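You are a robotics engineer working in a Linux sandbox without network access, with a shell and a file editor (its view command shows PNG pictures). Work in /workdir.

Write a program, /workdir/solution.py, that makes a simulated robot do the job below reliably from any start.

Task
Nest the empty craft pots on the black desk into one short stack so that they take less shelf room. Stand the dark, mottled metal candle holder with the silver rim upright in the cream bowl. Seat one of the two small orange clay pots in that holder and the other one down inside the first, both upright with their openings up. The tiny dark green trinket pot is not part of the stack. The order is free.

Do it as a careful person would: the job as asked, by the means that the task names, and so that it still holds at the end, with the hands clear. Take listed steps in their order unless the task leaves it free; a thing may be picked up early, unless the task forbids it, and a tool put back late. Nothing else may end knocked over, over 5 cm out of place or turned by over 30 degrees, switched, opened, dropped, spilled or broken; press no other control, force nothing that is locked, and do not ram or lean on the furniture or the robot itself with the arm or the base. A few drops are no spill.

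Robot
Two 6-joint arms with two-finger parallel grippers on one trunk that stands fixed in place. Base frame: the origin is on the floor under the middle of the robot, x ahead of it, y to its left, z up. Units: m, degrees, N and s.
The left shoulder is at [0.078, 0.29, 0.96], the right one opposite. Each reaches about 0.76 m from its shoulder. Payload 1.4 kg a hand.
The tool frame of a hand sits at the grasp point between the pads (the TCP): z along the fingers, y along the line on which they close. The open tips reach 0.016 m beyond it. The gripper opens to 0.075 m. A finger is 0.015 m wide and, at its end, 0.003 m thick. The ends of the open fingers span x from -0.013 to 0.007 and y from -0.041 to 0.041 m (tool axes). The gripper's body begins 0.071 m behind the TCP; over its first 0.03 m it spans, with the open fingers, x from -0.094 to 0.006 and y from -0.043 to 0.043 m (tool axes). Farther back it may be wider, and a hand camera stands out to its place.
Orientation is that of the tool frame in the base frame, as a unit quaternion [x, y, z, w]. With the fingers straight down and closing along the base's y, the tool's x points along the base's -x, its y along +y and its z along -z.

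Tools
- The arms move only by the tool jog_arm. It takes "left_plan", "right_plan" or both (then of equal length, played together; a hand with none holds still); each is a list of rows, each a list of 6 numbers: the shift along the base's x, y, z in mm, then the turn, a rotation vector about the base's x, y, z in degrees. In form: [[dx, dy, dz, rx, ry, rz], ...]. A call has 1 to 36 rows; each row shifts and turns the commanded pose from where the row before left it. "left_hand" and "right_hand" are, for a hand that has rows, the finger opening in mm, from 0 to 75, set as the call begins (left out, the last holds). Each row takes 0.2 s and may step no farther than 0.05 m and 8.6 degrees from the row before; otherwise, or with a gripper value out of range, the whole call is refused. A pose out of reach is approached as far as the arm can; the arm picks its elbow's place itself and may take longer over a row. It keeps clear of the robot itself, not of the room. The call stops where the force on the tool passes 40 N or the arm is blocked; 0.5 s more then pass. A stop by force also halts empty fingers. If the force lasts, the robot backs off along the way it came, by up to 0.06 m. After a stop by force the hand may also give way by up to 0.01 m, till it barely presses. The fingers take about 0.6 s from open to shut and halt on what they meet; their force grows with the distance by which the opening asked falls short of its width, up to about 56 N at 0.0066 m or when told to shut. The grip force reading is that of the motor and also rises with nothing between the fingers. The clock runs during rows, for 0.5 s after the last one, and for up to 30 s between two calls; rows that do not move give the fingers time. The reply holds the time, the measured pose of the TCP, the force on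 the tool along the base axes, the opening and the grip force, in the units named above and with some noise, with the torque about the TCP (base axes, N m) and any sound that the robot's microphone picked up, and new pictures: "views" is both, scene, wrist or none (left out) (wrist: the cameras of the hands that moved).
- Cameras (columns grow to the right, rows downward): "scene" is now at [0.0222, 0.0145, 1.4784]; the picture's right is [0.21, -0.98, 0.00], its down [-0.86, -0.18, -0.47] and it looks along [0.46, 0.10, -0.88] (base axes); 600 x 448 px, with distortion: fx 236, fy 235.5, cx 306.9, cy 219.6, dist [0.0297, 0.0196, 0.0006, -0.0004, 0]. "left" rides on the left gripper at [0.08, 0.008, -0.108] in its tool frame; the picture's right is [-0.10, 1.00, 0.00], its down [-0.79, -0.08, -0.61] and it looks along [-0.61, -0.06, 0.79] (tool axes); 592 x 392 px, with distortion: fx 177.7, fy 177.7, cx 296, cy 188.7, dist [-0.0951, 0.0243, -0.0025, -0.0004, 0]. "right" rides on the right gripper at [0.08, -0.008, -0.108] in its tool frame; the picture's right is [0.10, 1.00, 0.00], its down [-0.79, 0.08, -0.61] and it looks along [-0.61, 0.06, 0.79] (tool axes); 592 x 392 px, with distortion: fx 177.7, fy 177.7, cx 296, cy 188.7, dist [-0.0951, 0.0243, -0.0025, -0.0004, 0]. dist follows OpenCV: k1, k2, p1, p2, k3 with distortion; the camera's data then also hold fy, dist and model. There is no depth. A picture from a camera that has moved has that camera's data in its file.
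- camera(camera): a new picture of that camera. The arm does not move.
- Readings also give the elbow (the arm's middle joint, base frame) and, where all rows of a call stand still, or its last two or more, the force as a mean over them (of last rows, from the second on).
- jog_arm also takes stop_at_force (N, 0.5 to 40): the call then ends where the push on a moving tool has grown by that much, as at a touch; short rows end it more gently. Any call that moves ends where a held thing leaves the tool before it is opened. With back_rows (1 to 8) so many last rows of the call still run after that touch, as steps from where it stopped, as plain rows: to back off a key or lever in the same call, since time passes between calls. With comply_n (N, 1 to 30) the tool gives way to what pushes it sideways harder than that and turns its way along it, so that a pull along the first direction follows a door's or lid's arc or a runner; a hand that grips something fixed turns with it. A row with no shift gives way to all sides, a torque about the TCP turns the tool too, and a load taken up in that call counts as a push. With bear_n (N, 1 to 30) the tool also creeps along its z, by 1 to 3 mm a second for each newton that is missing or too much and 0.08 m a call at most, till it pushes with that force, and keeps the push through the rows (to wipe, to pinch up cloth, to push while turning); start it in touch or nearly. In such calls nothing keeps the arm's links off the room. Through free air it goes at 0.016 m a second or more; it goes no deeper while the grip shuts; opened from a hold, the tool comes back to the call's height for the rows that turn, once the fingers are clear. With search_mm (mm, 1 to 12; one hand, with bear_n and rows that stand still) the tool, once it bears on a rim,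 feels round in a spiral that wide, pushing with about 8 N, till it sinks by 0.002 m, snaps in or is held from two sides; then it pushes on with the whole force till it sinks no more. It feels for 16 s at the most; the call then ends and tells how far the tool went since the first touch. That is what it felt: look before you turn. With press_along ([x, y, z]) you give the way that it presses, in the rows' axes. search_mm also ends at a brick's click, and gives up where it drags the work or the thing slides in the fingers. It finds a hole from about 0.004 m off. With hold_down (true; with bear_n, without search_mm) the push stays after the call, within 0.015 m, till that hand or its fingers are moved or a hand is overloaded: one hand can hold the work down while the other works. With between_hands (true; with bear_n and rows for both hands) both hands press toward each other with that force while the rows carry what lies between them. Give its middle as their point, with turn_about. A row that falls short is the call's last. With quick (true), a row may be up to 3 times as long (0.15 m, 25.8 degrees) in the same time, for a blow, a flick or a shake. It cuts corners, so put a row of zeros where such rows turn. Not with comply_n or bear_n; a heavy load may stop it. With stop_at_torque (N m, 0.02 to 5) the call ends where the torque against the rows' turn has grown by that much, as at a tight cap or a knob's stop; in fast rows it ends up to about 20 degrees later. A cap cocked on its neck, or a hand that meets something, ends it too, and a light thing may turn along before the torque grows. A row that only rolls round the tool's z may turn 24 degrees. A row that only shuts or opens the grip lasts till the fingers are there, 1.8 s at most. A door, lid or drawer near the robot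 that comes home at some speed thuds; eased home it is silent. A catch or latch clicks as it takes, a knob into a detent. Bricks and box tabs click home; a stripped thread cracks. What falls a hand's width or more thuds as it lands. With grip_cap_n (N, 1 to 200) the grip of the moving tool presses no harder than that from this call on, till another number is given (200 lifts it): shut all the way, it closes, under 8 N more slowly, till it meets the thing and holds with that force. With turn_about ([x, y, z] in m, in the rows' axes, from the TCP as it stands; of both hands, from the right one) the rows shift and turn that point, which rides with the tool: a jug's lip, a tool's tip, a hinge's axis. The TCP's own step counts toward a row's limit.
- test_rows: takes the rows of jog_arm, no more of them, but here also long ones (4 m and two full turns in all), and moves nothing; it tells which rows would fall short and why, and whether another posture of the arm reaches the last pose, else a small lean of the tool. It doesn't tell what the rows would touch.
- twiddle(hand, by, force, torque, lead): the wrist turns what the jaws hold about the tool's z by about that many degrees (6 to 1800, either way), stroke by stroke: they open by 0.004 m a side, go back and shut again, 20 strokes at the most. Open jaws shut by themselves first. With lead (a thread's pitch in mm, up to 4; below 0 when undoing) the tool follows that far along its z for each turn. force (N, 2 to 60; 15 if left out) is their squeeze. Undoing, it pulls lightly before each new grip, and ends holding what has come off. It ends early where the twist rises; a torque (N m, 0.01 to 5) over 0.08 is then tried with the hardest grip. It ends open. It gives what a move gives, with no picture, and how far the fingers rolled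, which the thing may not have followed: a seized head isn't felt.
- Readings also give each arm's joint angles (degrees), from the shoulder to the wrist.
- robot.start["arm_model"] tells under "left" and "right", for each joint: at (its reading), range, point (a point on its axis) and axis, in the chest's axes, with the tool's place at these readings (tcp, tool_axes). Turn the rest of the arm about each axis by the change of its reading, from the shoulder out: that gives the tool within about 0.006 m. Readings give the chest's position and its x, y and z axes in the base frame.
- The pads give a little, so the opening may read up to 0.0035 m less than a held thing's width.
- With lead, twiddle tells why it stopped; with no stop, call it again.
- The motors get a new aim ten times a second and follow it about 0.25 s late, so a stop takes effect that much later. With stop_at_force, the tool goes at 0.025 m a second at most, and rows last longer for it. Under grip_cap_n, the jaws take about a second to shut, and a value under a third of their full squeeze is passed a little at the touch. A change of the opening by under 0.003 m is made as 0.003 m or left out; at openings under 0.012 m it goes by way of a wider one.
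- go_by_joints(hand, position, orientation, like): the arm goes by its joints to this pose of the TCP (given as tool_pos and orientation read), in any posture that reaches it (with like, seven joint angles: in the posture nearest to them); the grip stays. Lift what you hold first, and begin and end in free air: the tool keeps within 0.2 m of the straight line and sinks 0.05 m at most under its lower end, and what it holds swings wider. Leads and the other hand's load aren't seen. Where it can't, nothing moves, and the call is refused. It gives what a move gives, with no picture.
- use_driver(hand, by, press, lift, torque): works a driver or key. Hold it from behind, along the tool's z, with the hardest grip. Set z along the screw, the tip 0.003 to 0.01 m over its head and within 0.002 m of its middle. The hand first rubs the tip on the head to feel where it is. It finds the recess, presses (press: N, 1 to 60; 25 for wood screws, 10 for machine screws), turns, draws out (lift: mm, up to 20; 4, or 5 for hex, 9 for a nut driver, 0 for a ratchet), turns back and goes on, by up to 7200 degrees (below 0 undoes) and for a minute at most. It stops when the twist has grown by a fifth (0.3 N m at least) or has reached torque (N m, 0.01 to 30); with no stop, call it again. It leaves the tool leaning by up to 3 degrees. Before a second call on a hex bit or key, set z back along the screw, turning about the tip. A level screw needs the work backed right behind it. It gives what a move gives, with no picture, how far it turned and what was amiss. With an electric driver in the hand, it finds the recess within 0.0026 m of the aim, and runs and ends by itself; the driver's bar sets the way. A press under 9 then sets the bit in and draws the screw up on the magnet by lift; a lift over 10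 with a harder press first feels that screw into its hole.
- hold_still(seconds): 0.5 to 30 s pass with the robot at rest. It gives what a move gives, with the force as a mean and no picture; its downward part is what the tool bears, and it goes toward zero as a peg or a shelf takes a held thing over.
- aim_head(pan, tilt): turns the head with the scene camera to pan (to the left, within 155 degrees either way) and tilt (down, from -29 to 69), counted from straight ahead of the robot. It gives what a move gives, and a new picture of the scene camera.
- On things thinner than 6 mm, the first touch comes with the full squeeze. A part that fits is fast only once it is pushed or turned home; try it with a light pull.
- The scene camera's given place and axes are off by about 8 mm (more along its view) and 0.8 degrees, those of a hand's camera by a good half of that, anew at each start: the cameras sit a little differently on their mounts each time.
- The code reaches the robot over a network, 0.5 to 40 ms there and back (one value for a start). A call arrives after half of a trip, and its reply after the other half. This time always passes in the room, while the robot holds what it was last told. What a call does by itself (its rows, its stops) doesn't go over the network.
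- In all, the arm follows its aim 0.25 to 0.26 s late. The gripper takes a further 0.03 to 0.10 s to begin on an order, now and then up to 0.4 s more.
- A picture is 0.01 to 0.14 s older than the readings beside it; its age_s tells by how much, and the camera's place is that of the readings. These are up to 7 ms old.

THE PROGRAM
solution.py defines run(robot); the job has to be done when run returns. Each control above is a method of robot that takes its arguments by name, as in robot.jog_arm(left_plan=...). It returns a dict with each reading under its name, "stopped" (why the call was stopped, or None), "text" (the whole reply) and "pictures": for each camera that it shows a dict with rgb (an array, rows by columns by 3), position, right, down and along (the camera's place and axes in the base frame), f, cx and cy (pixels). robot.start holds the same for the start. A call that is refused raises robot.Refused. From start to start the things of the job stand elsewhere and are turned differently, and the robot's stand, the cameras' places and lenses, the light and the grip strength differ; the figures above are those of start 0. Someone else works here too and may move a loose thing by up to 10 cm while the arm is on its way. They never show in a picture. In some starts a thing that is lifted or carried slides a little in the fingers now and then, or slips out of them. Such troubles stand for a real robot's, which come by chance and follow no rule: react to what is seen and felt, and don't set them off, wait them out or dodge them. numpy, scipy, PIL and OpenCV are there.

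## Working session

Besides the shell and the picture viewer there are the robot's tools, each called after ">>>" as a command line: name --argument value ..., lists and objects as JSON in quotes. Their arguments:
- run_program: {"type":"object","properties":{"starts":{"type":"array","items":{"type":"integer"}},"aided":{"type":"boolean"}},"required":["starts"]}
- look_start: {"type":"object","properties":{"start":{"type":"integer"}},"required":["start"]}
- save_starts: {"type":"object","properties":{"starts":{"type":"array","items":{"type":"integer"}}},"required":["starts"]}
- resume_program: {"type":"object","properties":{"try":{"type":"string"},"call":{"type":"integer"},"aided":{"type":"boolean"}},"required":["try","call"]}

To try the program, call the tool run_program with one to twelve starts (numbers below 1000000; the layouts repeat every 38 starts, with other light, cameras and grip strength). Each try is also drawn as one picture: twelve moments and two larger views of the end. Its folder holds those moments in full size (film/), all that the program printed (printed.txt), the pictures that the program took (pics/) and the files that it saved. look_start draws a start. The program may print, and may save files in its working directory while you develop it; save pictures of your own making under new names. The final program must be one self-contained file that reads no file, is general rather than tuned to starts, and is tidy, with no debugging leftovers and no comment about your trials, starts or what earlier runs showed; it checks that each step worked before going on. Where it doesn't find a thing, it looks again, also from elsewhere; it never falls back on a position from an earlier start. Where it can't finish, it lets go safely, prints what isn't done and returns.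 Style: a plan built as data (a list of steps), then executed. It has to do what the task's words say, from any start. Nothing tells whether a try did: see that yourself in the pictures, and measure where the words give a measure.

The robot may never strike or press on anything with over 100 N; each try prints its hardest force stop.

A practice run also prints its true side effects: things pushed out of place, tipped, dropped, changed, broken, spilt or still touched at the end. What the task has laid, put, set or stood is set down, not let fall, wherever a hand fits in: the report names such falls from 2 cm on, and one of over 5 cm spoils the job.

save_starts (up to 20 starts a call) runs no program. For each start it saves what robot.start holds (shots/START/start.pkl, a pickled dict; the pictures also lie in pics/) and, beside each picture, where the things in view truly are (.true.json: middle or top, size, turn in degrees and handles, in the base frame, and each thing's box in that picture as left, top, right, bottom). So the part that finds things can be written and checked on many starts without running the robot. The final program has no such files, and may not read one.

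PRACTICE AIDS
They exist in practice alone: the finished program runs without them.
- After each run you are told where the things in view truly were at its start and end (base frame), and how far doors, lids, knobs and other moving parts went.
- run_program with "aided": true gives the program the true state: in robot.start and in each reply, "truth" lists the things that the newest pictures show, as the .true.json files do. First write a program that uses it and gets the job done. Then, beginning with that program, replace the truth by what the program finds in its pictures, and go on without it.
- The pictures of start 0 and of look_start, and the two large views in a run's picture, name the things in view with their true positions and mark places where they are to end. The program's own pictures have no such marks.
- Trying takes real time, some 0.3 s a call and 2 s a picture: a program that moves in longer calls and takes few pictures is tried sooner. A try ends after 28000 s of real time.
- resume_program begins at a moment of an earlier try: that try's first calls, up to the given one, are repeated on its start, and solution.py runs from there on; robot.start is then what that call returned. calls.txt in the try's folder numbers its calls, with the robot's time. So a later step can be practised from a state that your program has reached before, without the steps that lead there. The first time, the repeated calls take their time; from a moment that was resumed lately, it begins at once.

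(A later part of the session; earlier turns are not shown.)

```bash
cd /workdir && wc -l src/*.py && cat build.sh && cat src/b_hand.py
```

```text
  472 src/a_vision.py
  299 src/b_hand.py
  175 src/c_plan.py
  409 src/d_job.py
   25 src/x_probe.py
   41 src/y_mess.py
  118 src/z_debug.py
 1539 total
#!/bin/sh
cd /workdir
F="src/a_vision.py src/b_hand.py src/c_plan.py src/d_job.py"
if [ "$1" = clean ]; then cat $F > solution.py
elif [ "$1" = mess ]; then cat $F src/z_debug.py src/y_mess.py > solution.py
else cat $F src/z_debug.py > solution.py; fi
python3 -m py_compile solution.py


# -------------------------------------------------------------------- hands

TIP = 0.016
FINGER_Z = (-0.060, -0.026, -0.018, -0.010, -0.002, 0.006, 0.014)
FINGER_THICK = (0.027, 0.0134, 0.0099, 0.0071, 0.0058, 0.0043, 0.0029)
HAND_DOUBT = np.r_[0.012, 0.012, 0.006, np.radians([3, 3, 3])]
LOAD_LEEWAY = leeway((0.004, 0.002, 0.004), (5, 6, 8))
LOAD_SLIDES = grid(range(-2, 3), [0], range(-2, 4), range(-2, 3), range(-3, 4), range(-3, 4))
STILL = [0.0] * 6


class Setback(Exception):
    """A step did not go as planned."""


def finger(sign, opening, margin=0.0):
    """Corners of one finger, a wedge that flares away from the camera (tool frame)."""
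    corners = []
    for z, thick, back in ((TIP + margin, 0.003, 0.009), (-0.010, 0.007, 0.022), (-0.066, 0.029, 0.088)):
        corners += [[x, sign * (opening / 2 + y), z] for x in (0.007, -back) for y in (-margin, thick + margin)]
    return np.array(corners)


def wrist_angles(rot):
    """Tilt ahead, tilt aside and roll of a tool, in the axes of an arm that faces along x (radians)."""
    return Rotation.from_matrix(attitude(0, 0).T @ rot).as_euler("YXZ") * [-1, 1, 1]


class Hand:
    """One arm.  Its poses are true ones in the map: the reading plus the error seen by its camera."""

    def __init__(self, robot, side):
        self.robot, self.side = robot, side
        self.sign = 1 if side == "left" else -1
        self.reply = robot.start
        points = np.array(robot.start["arm_model"][side]["point"]) + robot.start["chest position"]
        self.base = np.r_[points[0][:2], points[1][2]]
        self.shift, self.twist, self.mount = np.zeros(3), np.eye(3), np.zeros(3)
        self.doubt = np.diag(HAND_DOUBT ** 2)
        self.goal = self.seen_from = self.reading()
        self.load = self.held = self.planned = self.view = None

    def reading(self):
        return (np.array(self.reply[f"{self.side}_tool_pos"], float),
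                Rotation.from_quat(self.reply[f"{self.side}_orientation"]).as_matrix())

    @property
    def pos(self):
        return self.reading()[0] + self.shift

    @property
    def rot(self):
        return self.reading()[1] @ self.twist

    @property
    def opening(self):
        return self.reply[f"{self.side}_opening"]

    def bearing(self, point):
        return np.degrees(np.arctan2(point[1] - self.base[1], point[0] - self.base[0]))

    def room(self, pos, rot):
        """How far each of these poses lies within the arm's reach; the joints' angles count 4 mm a degree."""
        pos, rot = np.reshape(pos - self.shift, (-1, 3)), np.reshape(rot @ self.twist.T, (-1, 3, 3))
        wrist = pos - rot @ [0.0446, 0, 0.1663] - self.base
        radius = np.hypot(*wrist[:, :2].T)
        facing = turn(np.outer(np.arctan2(wrist[:, 1], wrist[:, 0]), UP))
        tilt, aside, roll = wrist_angles(facing.transpose(0, 2, 1) @ rot).T
        ahead, above = radius - 0.074 * np.sin(tilt) - 0.020, wrist[:, 2] + 0.074 * np.cos(tilt)
        upper, lower, stretch = 0.264, 0.2522, np.hypot(ahead, above)
        bend = np.arccos(np.clip((stretch ** 2 - upper ** 2 - lower ** 2) / (2 * upper * lower), -1, 1))
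        rise = np.arctan2(above, ahead) + np.arctan2(lower * np.sin(bend), upper + lower * np.cos(bend))
        joints = np.abs(np.degrees([rise - bend - tilt, aside, roll]).T + [76.2, 0, 0])
        return np.c_[upper + lower - stretch, stretch - 0.16, ahead - 0.05, 0.004 * ([86, 68, 115] - joints)].min(1)

    # -- moving

    def jog(self, rows, **options):
        if "opening" in options:
            options[f"{self.side}_hand"] = float(np.clip(options.pop("opening") * 1000, 0, 75))
        try:
            self.reply = self.robot.jog_arm(**{f"{self.side}_plan": rows}, **options)
            trouble = self.reply["stopped"]
        except self.robot.Refused as refusal:
            trouble = f"the {self.side} arm refuses: {refusal}"
        if trouble or "out of reach" in self.reply["text"]:
            self.goal = self.reading()
        if trouble:
            raise Setback(trouble)

    def go(self, pos, rot, pace=0.025, **options):
        """Swing round the shoulder to a pose, by at most pace metres a row."""
        ends = (self.goal, (pos - self.shift, rot @ self.twist.T))
        first, last = (np.r_[apart(p, self.base), p[2], np.radians(self.bearing(p)),
                             wrist_angles(turn(-UP * np.radians(self.bearing(p))) @ r)] for p, r in ends)
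        change = np.abs(last - first)
        way = np.linalg.norm(change[:3] * [1, 1, max(first[0], last[0])])
        count = int(max(way, 0.24 * change[2:].sum()) / pace) + 1
        shares = np.linspace(0, 1, count + 1)
        if count > 3:
            shares = np.r_[0, 0.3, np.arange(1, count), count - 0.3, count] / count
        poses = []
        for radius, z, bearing, tilt, aside, roll in first + np.outer(shares, last - first):
            poses.append((np.r_[(self.base + radius * heading(np.degrees(bearing)))[:2], z],
                          Rotation.from_euler("ZY", [bearing, np.pi - tilt]).as_matrix()
                          @ Rotation.from_euler("XZ", [aside, roll]).as_matrix()))
        rows = [self.row(a, b) for a, b in zip(poses, poses[1:])] + [STILL]
        self.goal = ends[1]
        for start in range(0, len(rows), 36):
            self.jog(rows[start:start + 36], **options)

    @staticmethod
    def row(a, b):
        return np.r_[(b[0] - a[0]) * 1000, np.degrees(rotvec(b[1] @ a[1].T))].tolist()

    def reach(self, pos, rot, within, pace=0.025, tries=6):
        """Go to a pose, then make up for friction and sag until it is met within so much."""
        self.go(pos, rot, pace)
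        for _ in range(tries):
            miss = max(np.linalg.norm(pos - self.pos), 0.04 * np.linalg.norm(rotvec(rot @ self.rot.T)))
            if miss < within:
                break
            self.goal = pos - self.shift, rot @ self.twist.T
            row = np.array(self.row(self.reading(), self.goal))
            self.jog([(row * min(0.9, 0.012 / miss, 3 / max(np.linalg.norm(row[3:]), 0.1))).tolist(), STILL])

    def withdraw(self, way, length, pace=0.008):
        """Go off in a straight line, from the height at which the hand has come to rest."""
        pos, rot = self.goal
        self.reach(np.r_[pos[:2] + self.shift[:2], self.pos[2]] + length * way, rot @ self.twist, 0.008, pace, 3)

    def set_fingers(self, opening, **options):
        self.jog([STILL] * 4, opening=opening, **options)

    # -- seeing

    def picture(self):
        """A fresh picture, with the camera's place given in the tool frame."""
        self.jog([STILL], views="wrist")
        view = View(self.reply["pictures"][self.side])
        pos, rot = self.reading()
        view.pos, view.rot = (view.pos - pos) @ rot + self.mount, rot.T @ view.rot
        return view

    def calibrate(self):
        """Find where the camera sits from the fingers' outer edges, open and nearly shut."""
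        z = np.linspace(0.013, -0.026, 16)
        shots = []
        for opening in (0.015, 0.075):
            self.set_fingers(opening)
            view = self.picture()
            view.pos -= self.mount
            for sign in (1, -1):
                y = self.opening / 2 + np.interp(z, FINGER_Z, FINGER_THICK)
                points = np.c_[np.full(len(z), 0.006), sign * y, z]
                steps = np.gradient(view.pixels(points), axis=0)
                normals = sign * steps[:, ::-1] * [1, -1] / np.linalg.norm(steps, axis=1)[:, None]
                tip = [[0.006, sign * (self.opening / 2 + 0.002), TIP]] * 3
                shots.append((view, np.vstack([points, tip]), np.vstack([normals, [[0, -1]] * 3])))
        best = np.zeros(3)
        for step, count in ((0.001, 11), (0.00025, 6)):
            offsets = best + step * grid(*[np.arange(-count, count + 1)] * 3)
            falls = []
            for view, points, normals in shots:
                pixels = view.pixels(points - offsets[:, None])
                inner, outer = (view.sample(view.cues["dark"], pixels + k * normals) for k in (-0.9, 0.9))
                falls.append(np.tanh((inner - outer) / 0.5).mean(1))
            index = np.argmax(np.mean(falls, 0) - 150 * (offsets ** 2).sum(1))
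            best = offsets[index]
        self.mount = best
        return min(fall[index] for fall in falls)

    def look(self, things, target=None, span=24):
        """Fit the things in sight, the load and the hand's own error; gives each one's quality."""
        view = self.view = self.picture()
        for sign in (1, -1):
            corners = finger(sign, self.opening, 0.002)
            view.cover(corners[:8])
            view.cover(corners[4:])
        view.cover(grid([0.008, -0.094], [-0.045, 0.045], [-0.060, -0.10]))
        eye = view.pos, view.rot

        def follow():
            view.pos, view.rot = self.pos + self.rot @ eye[0], self.rot @ eye[1]
            self.carry(things)

        follow()
        wanted = target and target.root
        matches = {}
        for thing in things:
            central = unit(thing.middle - view.pos) @ view.rot[:, 2] > 0.62
            bystander = central and not thing.on and thing.shape is not TRINKET
            if (thing is wanted or bystander) and thing is not self.load:
                fit = spot(view, thing, without(things, thing), span)
                if (fit.quality > 0.5 and fit.share > 0.2) if thing is wanted else (fit.quality > 0.72 and fit.share > 0.6):
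                    matches[thing] = fit.match
        seen = self.adjust(view, follow, things, matches, wanted)
        if self.load:
            seen[self.load] = self.check_load(view, things)
        for thing in sorted(things, key=lambda t: t.pos[2]):
            covered = any(t.on is thing and t.shape is thing.shape for t in things)
            if thing.on and thing.root is wanted and not covered:
                fit = fit_seated(view, thing, without(things, thing))
                if fit.quality > 0.55 and fit.share > 0.3:
                    thing.move(fit.thing, things)
                    seen[thing] = fit.quality
                    if thing.on.shape is POT:
                        thing.on.pos = np.r_[thing.pos[:2], thing.on.pos[2]]
        return seen

    def adjust(self, view, follow, things, matches, wanted):
        """Least squares over the hand's error and the places of the matched things on the desk."""
        pos, rot = self.reading()
        travel = np.linalg.norm(pos - self.seen_from[0]) + 0.3 * np.linalg.norm(rotvec(rot @ self.seen_from[1].T))
        doubt = self.doubt + np.diag((HAND_DOUBT * min(0.8, 0.1 + 2.5 * travel)) ** 2)
        shift, twist = self.shift, self.twist
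        guesses = {t: replace(t) for t in matches}
        while True:
            self.shift, self.twist = shift, twist
            for thing, guess in guesses.items():
                thing.move(guess, things)
            follow()
            if not matches:
                return {}
            size = 6 + 2 * len(matches)
            prior = np.diag(np.r_[np.zeros(6), np.repeat([0.015 if t is wanted else 0.005 for t in matches], 2) ** -2.0])
            prior[:6, :6] = np.linalg.inv(doubt)
            for round_, tolerance in enumerate((50, 20, 3, 1.5, 1, 1, 1)):
                normal = prior.copy()
                pull = prior @ np.concatenate([self.shift - shift, rotvec(self.twist @ twist.T)]
                                              + [(t.pos - guesses[t].pos)[:2] for t in matches])
                for k, thing in enumerate(matches, 3):
                    if round_ in (3, 5):
                        features = matches[thing].outline.features
                        matches[thing] = Match.of(view, thing, without(things, thing), 2, features) or matches[thing]
                    world, misses, slopes = matches[thing].slopes(view, thing)
                    jacobian = np.zeros((len(misses), size))
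                    jacobian[:, :6] = -np.c_[slopes, np.cross(world - self.pos, slopes) @ rot]
                    jacobian[:, 2 * k:2 * k + 2] = slopes[:, :2]
                    weighted = jacobian.T * (0.4 * matches[thing].weights / (1 + (misses / tolerance) ** 2))
                    normal += weighted @ jacobian
                    pull += weighted @ misses
                step = -np.linalg.solve(normal, pull)
                self.shift, self.twist = self.shift + step[:3], turn(step[3:6]) @ self.twist
                for k, thing in enumerate(matches, 3):
                    thing.move(replace(thing, pos=thing.pos + np.r_[step[2 * k:2 * k + 2], 0]), things)
                follow()
            quality = {t: match.quality(view, t) for t, match in matches.items()}
            flaws = {t: 0.45 - quality[t] if t is wanted
                     else max(0.65 - quality[t], 20 * (apart(t.pos, guesses[t].pos) - 0.012)) for t in matches}
            worst = max(flaws, key=flaws.get)
            if flaws[worst] <= 0:
                self.doubt = np.linalg.inv(normal)[:6, :6]
                self.seen_from = pos, rot
                return quality
            del matches[worst]

    # -- carrying

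    def hold(self, thing):
        """Note how a thing sits in the fingers."""
        self.load = thing
        self.held = replace(thing, pos=(thing.pos - self.pos) @ self.rot, axis=thing.axis @ self.rot)

    @property
    def holds(self):
        return self.load is not None and self.opening > 0.0008

    @property
    def grip(self):
        """The planned grip as it has turned out."""
        rot = turn(swing(self.planned.rot @ self.held.axis, UP)) @ self.planned.rot
        return replace(self.planned, pos=-rot @ self.held.pos, rot=rot)

    def carry(self, things):
        if self.load:
            self.load.move(replace(self.held, pos=self.pos + self.rot @ self.held.pos, axis=self.rot @ self.held.axis),
                           things)

    def check_load(self, view, things):
        """Follow the load as it slides between the pads or turns about them; gives the quality of its fit."""
        load, others = self.load, without(things, self.load)
        match = Match.of(view, load, others, 2)
        if match is None:
            return 0.0
        arm = load.middle - self.pos - 0.006 * self.rot[:, 2]
        modes = np.block([[self.rot, np.cross(self.rot.T, arm).T], [np.zeros((3, 3)), self.rot]]) @ LOAD_LEEWAY
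        slides = LOAD_SLIDES @ modes.T
        slid = nudged(load, slides[contrasts(view, load, others, slides).argmax()])
        near, far = snap(view, load, others, modes / 2), snap(view, slid, others, modes / 2)
        best = Fit(replace(load), match, match.quality(view, load))
        for fit, gain in ((near, 0.05), (far, 0.15)):
            if fit.quality > max(best.quality + gain, 0.55) and fit.share > 0.35:
                best = fit
        load.move(best.thing, things)
        self.hold(load)
        return best.quality
```

```bash
cd /workdir && cat src/c_plan.py
```

```text
# --------------------------------------------------------------------- plan

CAMERA_BOX = grid([0.072, 0.106], [-0.026, 0.026], [-0.137, -0.103])
PALM = grid([0.006, -0.094], [-0.043, 0, 0.043], [-0.071, -0.10])
STRAIGHT, TURNS, ALL_ROUND = (0,), (0, 15, -15, 30, -30, 50, -50, 75, -75), tuple(range(-180, 180, 10))
HOVER = 0.1
STEP_COST = 1.5


@lru_cache(None)
def hand_body(opening):
    """Points on the camera, the palm and along the fingers' edges (tool frame)."""
    fingers = [finger(sign, opening) for sign in (1, -1)]
    return np.vstack([CAMERA_BOX, PALM, *(np.linspace(f[:8], f[4:], 5).reshape(-1, 3) for f in fingers)])


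@dataclass(frozen=True)
class Grip:
    """The hand's pose on an upright thing that has its foot at the origin, and the fingers' opening."""
    pos: np.ndarray
    rot: np.ndarray
    opening: float

    @classmethod
    def at(cls, point, depth, opening, tilt, roll=0.0):
        """The fingers lean forward by tilt and have this point between them, depth behind their tips."""
        rot = attitude(0, tilt, roll)
        return cls(point - rot @ [-0.001, 0, TIP - depth], rot, opening)

    def pose(self, thing, yaw):
        """The hand's pose on a thing, turned about its axis by yaw (one or several)."""
        about = turn(swing(UP, thing.axis)) @ turn(np.multiply.outer(np.radians(yaw), UP))
        return thing.pos + about @ self.pos, about @ self.rot

    def leaned(self, degrees, shape):
        """The same grip with the thing tipped toward the robot on the edge of its foot."""
        tip = turn([0, -np.radians(degrees), 0])
        return replace(self, pos=tip @ self.pos + UP * shape.foot * np.sin(np.radians(degrees)), rot=tip @ self.rot)

    def gap(self, pos, rot, obstacles):
        """The room left between the hand in this pose and the desk or the obstacles."""
        points = hand_body(self.opening) @ rot.T + pos
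        return min([points[:, 2].min() - DESK + 0.008] + [o.distance(points) for o in obstacles])


@dataclass(frozen=True)
class Way:
    """A way to move a thing: how the fingers get round it and how they then hold it.
    Where these differ, the hand first hauls the rim toward itself, which tips the wall into the fingers."""
    cost: float
    take: Grip
    hold: Grip
    turns: tuple
    haul: tuple = ()
    lean: float = 0.0

    @property
    def pinches(self):
        """Whether one finger goes inside, so that the wall lies between the two."""
        return self.hold.opening < 0.04


def near_wall_way(shape, tilt, roll):
    """The way to take a far holder or bowl by the wall that faces the robot."""
    flare, height, opening, lean = (0, 0.047, 0.06, 0) if shape is HOLDER else (22, 0.038, 0.04, 8)
    slope, rim = np.radians(tilt - flare), np.array([0.003 - shape.radius, 0, shape.height])
    clear = TIP * np.sin(slope) - opening / 2 * np.cos(slope) + 0.01
    take = Grip.at((0.002 - shape.radius - max(clear, 0), 0, height), TIP, opening, tilt, roll)
    hold = Grip.at(rim, 0.018, 0.02, flare, roll)
    pull = hold.leaned(tilt - flare, shape).pos - [shape.foot * (1 - np.cos(slope)), 0, 0] - take.pos
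    on_rim = max(2 * abs((rim - take.pos) @ take.rot[:, 1]) - 0.003, 0.016)
    haul = Grip(take.pos + pull * [0.7, 0, 0.35], take.rot, on_rim), Grip(take.pos + 0.85 * pull, take.rot, 0.013)
    return Way(1.5 + (tilt / 55) ** 4, take, hold, STRAIGHT, haul, lean)


@lru_cache(None)
def ways(shape, base, laden, toppled):
    """The ways to move a thing into a base of that shape (None: onto the desk)."""
    found = []
    for tilt in range(-145, 146, 10) if toppled else range(12, 63, 5):
        if shape is POT and base is HOLDER:
            grips, easy = [Grip.at((0, side * 0.023, 0.042), 0.008, 0.02, tilt) for side in (1, -1) if tilt < 40], 28
        elif shape is POT:
            heights = (0.041, 0.022) if abs(tilt) > 120 else (0.041,)
            grips, easy = [Grip.at((0, 0, height), 0.012, 0.075, tilt) for height in heights], 150 if toppled else 50
        else:
            shallower = 0.004 * np.sin(np.radians(tilt))
            grips, easy = [Grip.at((shallower, side * 0.039, 0.052 + abs(shallower)), 0.011, 0.014 if laden else 0.022, tilt)
                           for side in (1, -1) if shape is HOLDER and abs(tilt) < 63], 55
        found += [Way((tilt / easy) ** 4, grip, grip, ALL_ROUND if toppled else TURNS) for grip in grips]
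    if shape is not POT and not (base or laden or toppled):
        found += [near_wall_way(shape, tilt, roll) for tilt, roll in grid(range(32, 63, 5), (90, -90))]
    return sorted(found, key=lambda way: way.cost)


def stance(hand, grip, thing, obstacles, rise, turns):
    """The cost and the turn with which a hand best has this grip on a thing; tight places cost more."""
    yaws = hand.bearing(thing.pos) + np.array(turns)
    pos, rot = grip.pose(thing, yaws)
    room = np.minimum(hand.room(pos, rot), hand.room(pos + UP * rise, rot) + 0.003)
    costs = np.abs(turns) / (100 if thing.tilt < TOPPLED else 1000) + (np.maximum(0.03 - room, 0) / 0.015) ** 2
    best = np.inf, None
    for index in np.argsort(costs):
        if room[index] > 0.004 and costs[index] < best[0]:
            gap = grip.gap(pos[index], rot[index], obstacles)
            cost = costs[index] + (max(0.022 - gap, 0) / 0.012) ** 2
            if gap > 0.003 and cost < best[0]:
                best = cost, yaws[index]
    return best


@dataclass
class Step:
    """Take a thing and seat it in base, or put it at a spot on the desk with this axis."""
    thing: Thing
    base: Thing = None
    spot: np.ndarray = None
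    axis: np.ndarray = field(default_factory=UP.copy)
    hand: Hand = None
    way: Way = None

    def goal(self, base):
        return replace(self.thing, pos=base.seat, axis=UP) if base else self.thing.rested(self.spot, self.axis)


def obstacles(things, *besides):
    roots = [t.root for t in besides if t]
    return [t for t in things if t.root not in roots]


def clearance(spot_, thing, things):
    """The room between a thing at this spot and all else."""
    return min(apart(spot_, o.middle) - o.shape.radius for o in obstacles(things, thing)) - thing.shape.radius


def equip(step, hands, world):
    """Choose a step's hand and way.  world maps each thing to its state at that time, and is moved on."""
    things, thing, base = list(world.values()), world[step.thing], world.get(step.base)
    goal = step.goal(base)
    riders = [t for t in things if t.rides(thing)]
    lowest = np.inf
    if not base and thing.shape is not BOWL and clearance(step.spot, thing, things) < 0.035:
        return lowest
    for way in ways(thing.shape, base and base.shape, bool(riders), max(thing.tilt, goal.tilt) > TOPPLED):
        for hand in hands:
            total = STEP_COST + way.cost
            if riders:
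                outward = way.take.pose(thing, hand.bearing(thing.pos))[0] - thing.top
                total += 0.2 + 20 * unit(outward) @ (riders[-1].top - thing.top)
            for grip in (way.take, *way.haul[-1:]):
                if total < lowest:
                    total += stance(hand, grip, thing, obstacles(things, thing), HOVER, way.turns)[0]
            if total < lowest:
                grip = way.hold.leaned(way.lean, thing.shape)
                total += stance(hand, grip, goal, obstacles(things, thing, base), 0.06, way.turns)[0]
            if total < lowest:
                lowest, step.hand, step.way = total, hand, way
    thing.move(goal, things)
    thing.on = base
    return lowest


def rehearse(steps, hands, things, limit=np.inf):
    """The cost of a list of steps, played through on a copy of the things."""
    world = {t: replace(t) for t in things}
    for copy in world.values():
        copy.on = world.get(copy.on)
    total = 0.0
    for done, step in enumerate(steps, 1):
        total += equip(step, hands, world)
        if total + STEP_COST * (len(steps) - done) >= limit:
            return np.inf
    return total
```

```bash
cd /workdir && cat src/d_job.py
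```

```text
# ---------------------------------------------------------------------- job

HEAD_POSES = ((0, 52), (20, 45), (-20, 45), (0, 64))
FINGER_CHECKS = ((0.36, 0.27, -30, 42), (0.36, 0.27, -35, 8), (0.36, 0.33, 5, 55), (0.3, 0.42, 25, 20))
ROUNDS = 10


class Job:
    def __init__(self, robot):
        self.robot = robot
        self.hands = [Hand(robot, side) for side in ("left", "right")]
        self.bowl, self.holder = Thing("bowl", BOWL, None), Thing("holder", HOLDER, None)
        self.pots = [Thing("pot", POT, None), Thing("pot", POT, None)]
        self.things, self.spots, self.unprepared = [], None, list(self.hands)

    def undone(self):
        """What is still to be done, in words."""
        return [f"a {thing.name} is not seated upright in the {seat}"
                for thing, seat in ((self.holder, "bowl"), *((pot, "holder") for pot in self.pots))
                if not thing.on or thing.tilt > TOPPLED]

    def topmost(self, thing):
        """What is on top of the stack that rises from this thing."""
        return next((self.topmost(t) for t in self.things if t.on is thing), thing)

    # -- mapping

    def park(self, hand):
        if hand.pos[2] < 0.87:
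            hand.withdraw(UP, 0.885 - hand.pos[2], 0.012)
        pos = np.array([0.27, 0.47 * hand.sign, 1.02])
        if np.linalg.norm(pos - hand.pos) > 0.04:
            hand.go(pos, attitude(25 * hand.sign, 25), 0.035)

    def prepare(self, hand):
        """Learn where the hand's camera sits, against a background that shows the fingers well."""
        results = []
        for x, y, yaw, tilt in FINGER_CHECKS:
            hand.go(np.array([x, y * hand.sign, 1.0]), attitude(yaw * hand.sign, tilt), 0.035)
            results.append((hand.calibrate(), hand.mount))
            if results[-1][0] > 0.5:
                break
        hand.mount = max(results, key=lambda result: result[0])[1]
        self.park(hand)

    def survey(self, disturbed):
        """Find all that is on the desk, with the arms out of the way.  After a mishap, look closely too."""
        for pan, tilt in HEAD_POSES:
            view = View(self.robot.aim_head(pan=pan, tilt=tilt)["pictures"]["scene"])
            if self.locate(view):
                if self.spots is None:
                    self.spots = self.desk_spots(view)
                untouched = not (disturbed or any(t.on for t in self.things))
                if untouched or self.confirm() or any(self.search(hand) and self.confirm() for hand in self.hands):
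                    return
        raise Setback("not all things of the stack are to be seen")

    def locate(self, view):
        """Map the desk from the head's picture.  A pot that is not in sight is taken to be in the holder."""
        def likeliest(thing, finds, faintest):
            def likelihood(found):
                moved = 1 if thing.pos is None else apart(found[0].pos, thing.pos)
                return found[1] + 0.15 * (moved < 0.14) + 0.15 * (moved < 0.03)

            best = max(finds, key=likelihood)
            return best[0] if likelihood(best) > faintest else None

        holder = likeliest(self.holder, scan(view, HOLDER), 0.72)
        if not holder:
            return False
        beneath, score = sweep(view, replace(holder, shape=BOWL), [holder, Thing("", POT, holder.at(0.04))], 0.025)
        bowl = likeliest(self.bowl, scan(view, BOWL) + [(beneath, score + 0.4)], 0.9)
        if not bowl:
            return False
        self.bowl.pos = bowl.pos
        self.holder.on = self.bowl if apart(holder.pos, bowl.pos) < 0.05 else None
        self.holder.pos, self.holder.axis = self.bowl.seat if self.holder.on else holder.pos, UP
        for pot, base in zip(self.pots, [self.holder] + self.pots):
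            pot.on, pot.pos, pot.axis = base, base.seat, UP
        self.find_pot(view, 0.62)
        self.find_pot(view, 0.62)
        stack = [self.bowl, self.holder] + self.pots
        self.things = stack + [replace(t, name="trinket") for t, score in scan(view, TRINKET, stack)[:3] if score > 0.8]
        return True

    def find_pot(self, view, faintest):
        """Whether the picture shows one more loose pot; it then replaces one that was thought to be in the holder."""
        view.cover(self.holder.points(np.vstack([ring(HOLDER.radius, h) for h in (0, 0.08)])))
        found, score = scan(view, POT, [self.holder] + self.pots)[0]
        missing = [pot for pot in self.pots if pot.on]
        if missing and score > faintest:
            missing[-1].on, missing[-1].pos, missing[-1].axis = None, found.pos, UP
        return bool(missing) and score > faintest

    def search(self, hand):
        """Look over the desk with a hand's camera for a pot that is hidden from the head."""
        hand.go(np.array([0.46, 0.22 * hand.sign, 1.02]), attitude(-25 * hand.sign, 25), 0.035, opening=0.02)
        hand.look(self.things, None, 36)
        self.park(hand)
        return self.find_pot(hand.view, 0.4)

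    def peer(self, thing, aside):
        """Bring the nearer hand's camera over a thing, turned aside by some degrees."""
        hand = min(self.hands, key=lambda h: apart(thing.pos, h.base))
        self.park(without(self.hands, hand)[0])
        yaw = hand.bearing(thing.pos) + aside
        poses = [(np.r_[thing.middle[:2], DESK + 0.14] - back * heading(yaw), attitude(yaw, tilt))
                 for back, tilt in grid(np.arange(0.03, 0.35, 0.03), (15, 25, 35, 45))]
        hand.go(*max(poses, key=lambda pose: min(hand.room(*pose)[0], 0.03)), 0.035, opening=0.02)
        return hand

    def examine(self, thing):
        """Find from two sides how a thing stands or lies."""
        views = []
        for aside in (-25, 25):
            hand = self.peer(thing, aside)
            hand.look(without(self.things, thing), None, 36)
            views.append(hand.view)
        fit = tumble(views, thing, without(self.things, thing))
        if fit.quality > 0.55 and fit.thing.tilt > TOPPLED:
            thing.move(fit.thing, self.things)
        return fit.quality > 0.55

    def confirm(self):
        """Whether a close look shows the holder, the pot on top in it and the loose pots where the map has them."""
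        holder, top = self.holder, self.topmost(self.holder)
        hand = self.peer(holder, 0)
        hand.look(self.things, holder, 36)
        seen = hand.look(self.things, holder, 16)
        found = ((not holder.on or self.bowl in seen)
                 and (holder in seen or self.examine(holder))
                 and (top is holder or top in seen or holder.tilt > TOPPLED)
                 and all(self.examine(pot) for pot in self.pots if not pot.on))
        for hand in self.hands:
            self.park(hand)
        return found

    def desk_spots(self, view):
        """Places with bare desk all round: there the picture is as grey as it is beside the things."""
        soft = cv2.GaussianBlur(view.rgb, (0, 0), 1.5)
        warmth = (soft[..., 0] - soft[..., 2]) / (soft[..., 0] + soft[..., 2] + 10)
        beside = np.vstack([t.pos + ring(t.shape.radius + 0.04, 0) for t in [self.bowl, self.holder] + self.pots])
        grey = np.median(view.sample(warmth, view.pixels(beside)))
        spots = grid(np.arange(0.38, 0.72, 0.02), np.arange(-0.34, 0.35, 0.02), [DESK])
        disc = np.vstack([ring(r, 0) for r in (0.02, 0.04, 0.055, 0.07)])
        return spots[(view.sample(warmth, view.pixels(spots[:, None] + disc)) < grey + 0.05).mean(1) > 0.98]

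    # -- planning

    def handy(self, thing, count, hands):
        """Free spots for a thing, well apart, that lie nearest to these hands."""
        chosen = []
        for spot_ in sorted(self.spots, key=lambda s: max(apart(s, hand.base) for hand in hands)):
            if len(chosen) < count and clearance(spot_, thing, self.things) > 0.04:
                chosen += [spot_] * all(apart(spot_, other) > 0.05 for other in chosen)
        return chosen

    def rightings(self, thing):
        """Lists of steps that stand a toppled thing up, at once or after laying it down anew."""
        spots = [s for hands in (self.hands, self.hands[:1], self.hands[1:]) for s in self.handy(thing, 2, hands)]
        yield from ([Step(thing, spot=s)] for s in spots)
        if not any(t.on is thing for t in self.things):
            for spot_ in spots:
                for yaw in range(0, 360, 45):
                    yield [Step(thing, spot=spot_, axis=leaning(yaw, thing.shape.lying)), Step(thing, spot=spot_)]

    def stackings(self):
        """Lists of steps that finish the stack.  The pots go into the holder while it stands
        on the desk, because the bowl may be too far away to reach down into it there."""
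        bowl, holder = self.bowl, self.holder
        loose = [pot for pot in self.pots if not pot.on]
        nearest = min(self.hands, key=lambda hand: apart(bowl.pos, hand.base))
        nearer = bowl.pos - 0.03 * heading(nearest.bearing(bowl.pos))
        clearings = [[(pot, s)] for pot in loose for hand in self.hands for s in self.handy(pot, 2, [hand])]
        stagings = [[(holder, s)] for s in self.handy(holder, 8, self.hands)]
        fetchings = [[(bowl, nearer)]] * int(clearance(nearer, bowl, self.things) > -0.05)
        for clearing, fetching, staging, backward in product([[]] + clearings, [[]] + fetchings, [[]] + stagings, (1, -1)):
            order = loose[::backward]
            yield ([Step(thing, spot=s) for thing, s in clearing + staging]
                   + [Step(pot, base) for pot, base in zip(order, [self.topmost(holder)] + order)]
                   + [Step(thing, spot=s) for thing, s in fetching]
                   + [Step(holder, bowl)] * bool(staging or not holder.on))

    def plan(self):
        """The cheapest list of steps from the present state."""
        toppled = [t for t in [self.holder] + self.pots if t.tilt > TOPPLED and (t is self.holder or not t.on)]
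        best, lowest = None, np.inf
        for steps in self.rightings(toppled[0]) if toppled else self.stackings():
            cost = rehearse(steps, self.hands, self.things, lowest)
            if cost < lowest:
                best, lowest = steps, cost
        if best is None:
            raise Setback("no arm can get at everything")
        return best

    # -- doing

    def see(self, hand, thing, span):
        """Look at a thing, and more widely if it is not found at once."""
        for width in (span, span + 16):
            seen = hand.look(self.things, thing, width)
            if hand.load and not hand.holds:
                raise Setback(f"the {hand.load.name} has slipped out of the fingers")
            if not thing or thing in seen or thing.root in seen:
                return seen
        raise Setback(f"the {thing.root.name} is not where it was")

    def aim(self, step):
        """Choose the way and the turn for a step anew, now that the thing's place is better known."""
        if rehearse([step], [step.hand], self.things) == np.inf:
            raise Setback(f"the {step.thing.name} cannot be reached")
        return step.way, stance(step.hand, step.way.take, step.thing, obstacles(self.things, step.thing),
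                                HOVER, step.way.turns)[1]

    def take(self, step):
        hand, thing = step.hand, step.thing

        def pose(lift, aside=0.0, back=0.0):
            pos, rot = way.take.pose(thing, yaw)
            way_in = (thing.axis - UP) * min(max(lift, 0), 0.025) * way.pinches
            return pos + UP * lift + way_in + aside * rot[:, 1] - back * rot[:, 2] * [1, 1, 0], rot

        def off():
            return (pose(0)[0] - hand.pos) @ hand.rot

        def watch(span):
            self.see(hand, thing, span)
            if apart(thing.pos, aimed_at) > 0.025:
                raise Setback(f"the {thing.name} has been moved")

        way, yaw = self.aim(step)
        hand.go(*pose(HOVER, back=0.05), 0.035, opening=way.take.opening)
        self.see(hand, thing, 36)
        (way, yaw), aimed_at = self.aim(step), thing.pos
        if np.linalg.norm(rotvec(pose(0)[1] @ hand.rot.T)) > 0.25 or abs(hand.opening - way.take.opening) > 0.002:
            hand.go(*pose(HOVER), 0.025, opening=way.take.opening)
            watch(24)
        round_pots = 0.005 * np.sign(way.take.pos[1]) * any(t.on is thing for t in self.things)
        for _ in range(3):
            hand.reach(*pose(0.05, round_pots), 0.002, 0.015)
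            watch(14)
            if round_pots:
                hand.reach(*pose(0.028, round_pots), 0.002, 0.01, 2)
            hand.reach(*pose(0.025), 0.0015, 0.01)
            hand.reach(*pose(0), 0.0015, 0.01, 2)
            watch(12)
            if np.linalg.norm(off()) < 0.008:
                break
            hand.withdraw(thing.axis if way.pinches else UP, 0.03)
        else:
            raise Setback(f"the fingers do not get round the {thing.name}")
        hand.reach(*pose(0), 0.002, 0.01, 2)
        slack = off() * [1, 0, 1]
        for grip in way.haul:
            hand.set_fingers(grip.opening)
            hand.go(*grip.pose(thing, yaw), 0.005)
        hand.jog([STILL] * 7, opening=0, grip_cap_n=40 if thing.shape is POT else 200)
        if not (0.0008 < hand.opening < 0.014 if way.pinches else 0.03 < hand.opening < 0.06):
            hand.set_fingers(way.take.opening)
            hand.withdraw(thing.axis if way.pinches else UP, 0.03)
            raise Setback(f"the fingers did not shut on the {thing.name}")
        thing.on, hand.load, hand.planned = None, thing, way.hold
        hand.held = replace(thing, pos=slack - way.hold.pos @ way.hold.rot, axis=UP @ way.hold.rot)
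        hand.carry(self.things)

    def approach(self, step):
        """The cost, the turn and the lean with which the load is best brought to its goal."""
        hand, shape = step.hand, step.thing.shape
        goal, around = step.goal(step.base), obstacles(self.things, step.thing, step.base)
        options = []
        for lean in (0, 3, 6, 9, 12):
            cost, yaw = stance(hand, hand.grip.leaned(lean, shape), goal, around, 0.06,
                               STRAIGHT if shape is BOWL else ALL_ROUND)
            options.append((cost + lean / 3, yaw, lean))
        return min(options, key=lambda option: option[0])

    def set_down(self, step):
        hand, thing, base = step.hand, step.thing, step.base

        def goal():
            return step.goal(base)

        def settle():
            _, turn_, lean_ = self.approach(step)
            if turn_ is None:
                raise Setback(f"the place for the {thing.name} cannot be reached")
            return turn_, lean_

        def pose(lift):
            pos, rot = hand.grip.leaned(lean, thing.shape).pose(goal(), yaw)
            room_for_finger = 0.002 * unit((goal().pos - pos) * [1, 1, 0]) * (base is self.holder)
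            return pos + UP * lift + room_for_finger, rot

        over = max(t.body[:, 2].max() for t in obstacles(self.things, thing)) + 0.02
        hand.withdraw(UP, max(over - thing.body[:, 2].min(), 0.01), 0.012)
        self.see(hand, None, 20)
        yaw, lean = settle()
        level = goal().body[:, 2].min()
        hand.go(*pose(over - level), 0.02)
        self.see(hand, base, 28)
        yaw, lean = settle()
        if base and base.root.top[2] - level > 0.04:
            hand.reach(*pose(base.root.top[2] - level + 0.008), 0.003, 0.012)
        for allowed in (0.007, 0.009, 0.012):
            hand.reach(*pose(0.034), 0.002, 0.012)
            self.see(hand, base, 12)
            hand.reach(*pose(0.027), 0.0012 if base else 0.003, 0.01)
            hand.reach(*pose(0.012), 0.0015 if base else 0.004, 0.006, 2)
            hand.go(*pose(-0.002), 0.006)
            for extra in np.arange(0.005, 0.012 if base else 0.021, 0.003):
                height = hand.pos[2]
                hand.go(*pose(-extra), 0.006)
                if height - hand.pos[2] < 0.0008:
                    break
            hand.go(*pose(0), 0.006)
            self.see(hand, base, 8)
            if thing.middle[2] - goal().middle[2] < (allowed if base else 0.012):
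                break
            hand.withdraw(UP, 0.015)
        else:
            raise Setback(f"the {thing.name} does not go down")
        hand.set_fingers(hand.opening + 0.01)
        hand.load, thing.on = None, base
        thing.move(replace(goal(), pos=goal().pos + (thing.middle - goal().middle) * [1, 1, 0]), self.things)
        if thing.tilt > TOPPLED and hand.opening < 0.03:
            hand.withdraw(thing.axis, 0.03)
        hand.withdraw(UP, 0.075)

    def check(self, step):
        """See that the thing, and the pot on top of it, sit where they should."""
        seen = self.see(step.hand, step.thing, 14)
        for thing in (step.thing, self.topmost(step.thing)):
            if thing not in seen:
                raise Setback(f"the {thing.name} is not seen in its place")

    def execute(self, steps):
        for step, following in zip(steps, steps[1:] + [None]):
            self.take(step)
            self.set_down(step)
            self.check(step)
            if not following or following.hand is not step.hand:
                self.park(step.hand)

    def put_away(self, hand):
        """Put the load on the desk, as far as may be from all else, which may have been moved."""
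        load = hand.load

        def cost(step):
            crowded = 30 * max(0.12 - clearance(step.spot, load, self.things), 0)
            return self.approach(step)[0] + apart(step.spot, load.pos) + crowded + angle(step.axis, UP)

        axes = [UP] + [leaning(yaw, load.shape.lying) for yaw in range(0, 360, 45)] * int(load.tilt > 45)
        spots = self.handy(load, 40, [hand])
        self.set_down(min((Step(load, spot=s, axis=axis, hand=hand) for s in spots for axis in axes), key=cost))

    def recover(self):
        """Get both hands empty and out of the way."""
        for hand in self.hands:
            if hand.load:
                hand.jog([STILL] * 5)
                hand.carry(self.things)
            if hand.holds:
                self.put_away(hand)
            hand.load = None
            if hand.opening < 0.011:
                hand.set_fingers(0.014)
            self.park(hand)

    def let_go(self):
        """Lower what is still held until it rests, open the fingers and draw the arms back."""
        with suppress(Setback):
            self.recover()
        for hand in self.hands:
            if hand.holds:
                hand.carry(self.things)
                with suppress(Setback):
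                    hand.go(hand.pos - UP * (hand.load.body[:, 2].min() - DESK), hand.rot, 0.006, stop_at_force=20)
            with suppress(Setback):
                hand.set_fingers(hand.opening + 0.01)
                self.park(hand)

    def work(self, disturbed):
        while self.unprepared:
            self.prepare(self.unprepared[0])
            self.unprepared.pop(0)
        self.recover()
        self.survey(disturbed)
        for _ in range(4):
            self.execute(self.plan())
            if not self.undone():
                break
        view = View(self.robot.aim_head(pan=HEAD_POSES[0][0], tilt=HEAD_POSES[0][1])["pictures"]["scene"])
        if self.undone() or not self.locate(view) or self.undone():
            raise Setback("the stack is not in order")


def run(robot):
    job = Job(robot)
    for round_ in range(ROUNDS):
        try:
            job.work(disturbed=round_ > 0)
            print("Done: both pots are nested in the holder, and the holder stands in the bowl.")
            return
        except (Setback, robot.Refused, ValueError) as setback:
            print("Setback:", setback)
    job.let_go()
    print("Not done:", "; ".join(job.undone()) or "the stack could not be seen to be in order")
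```

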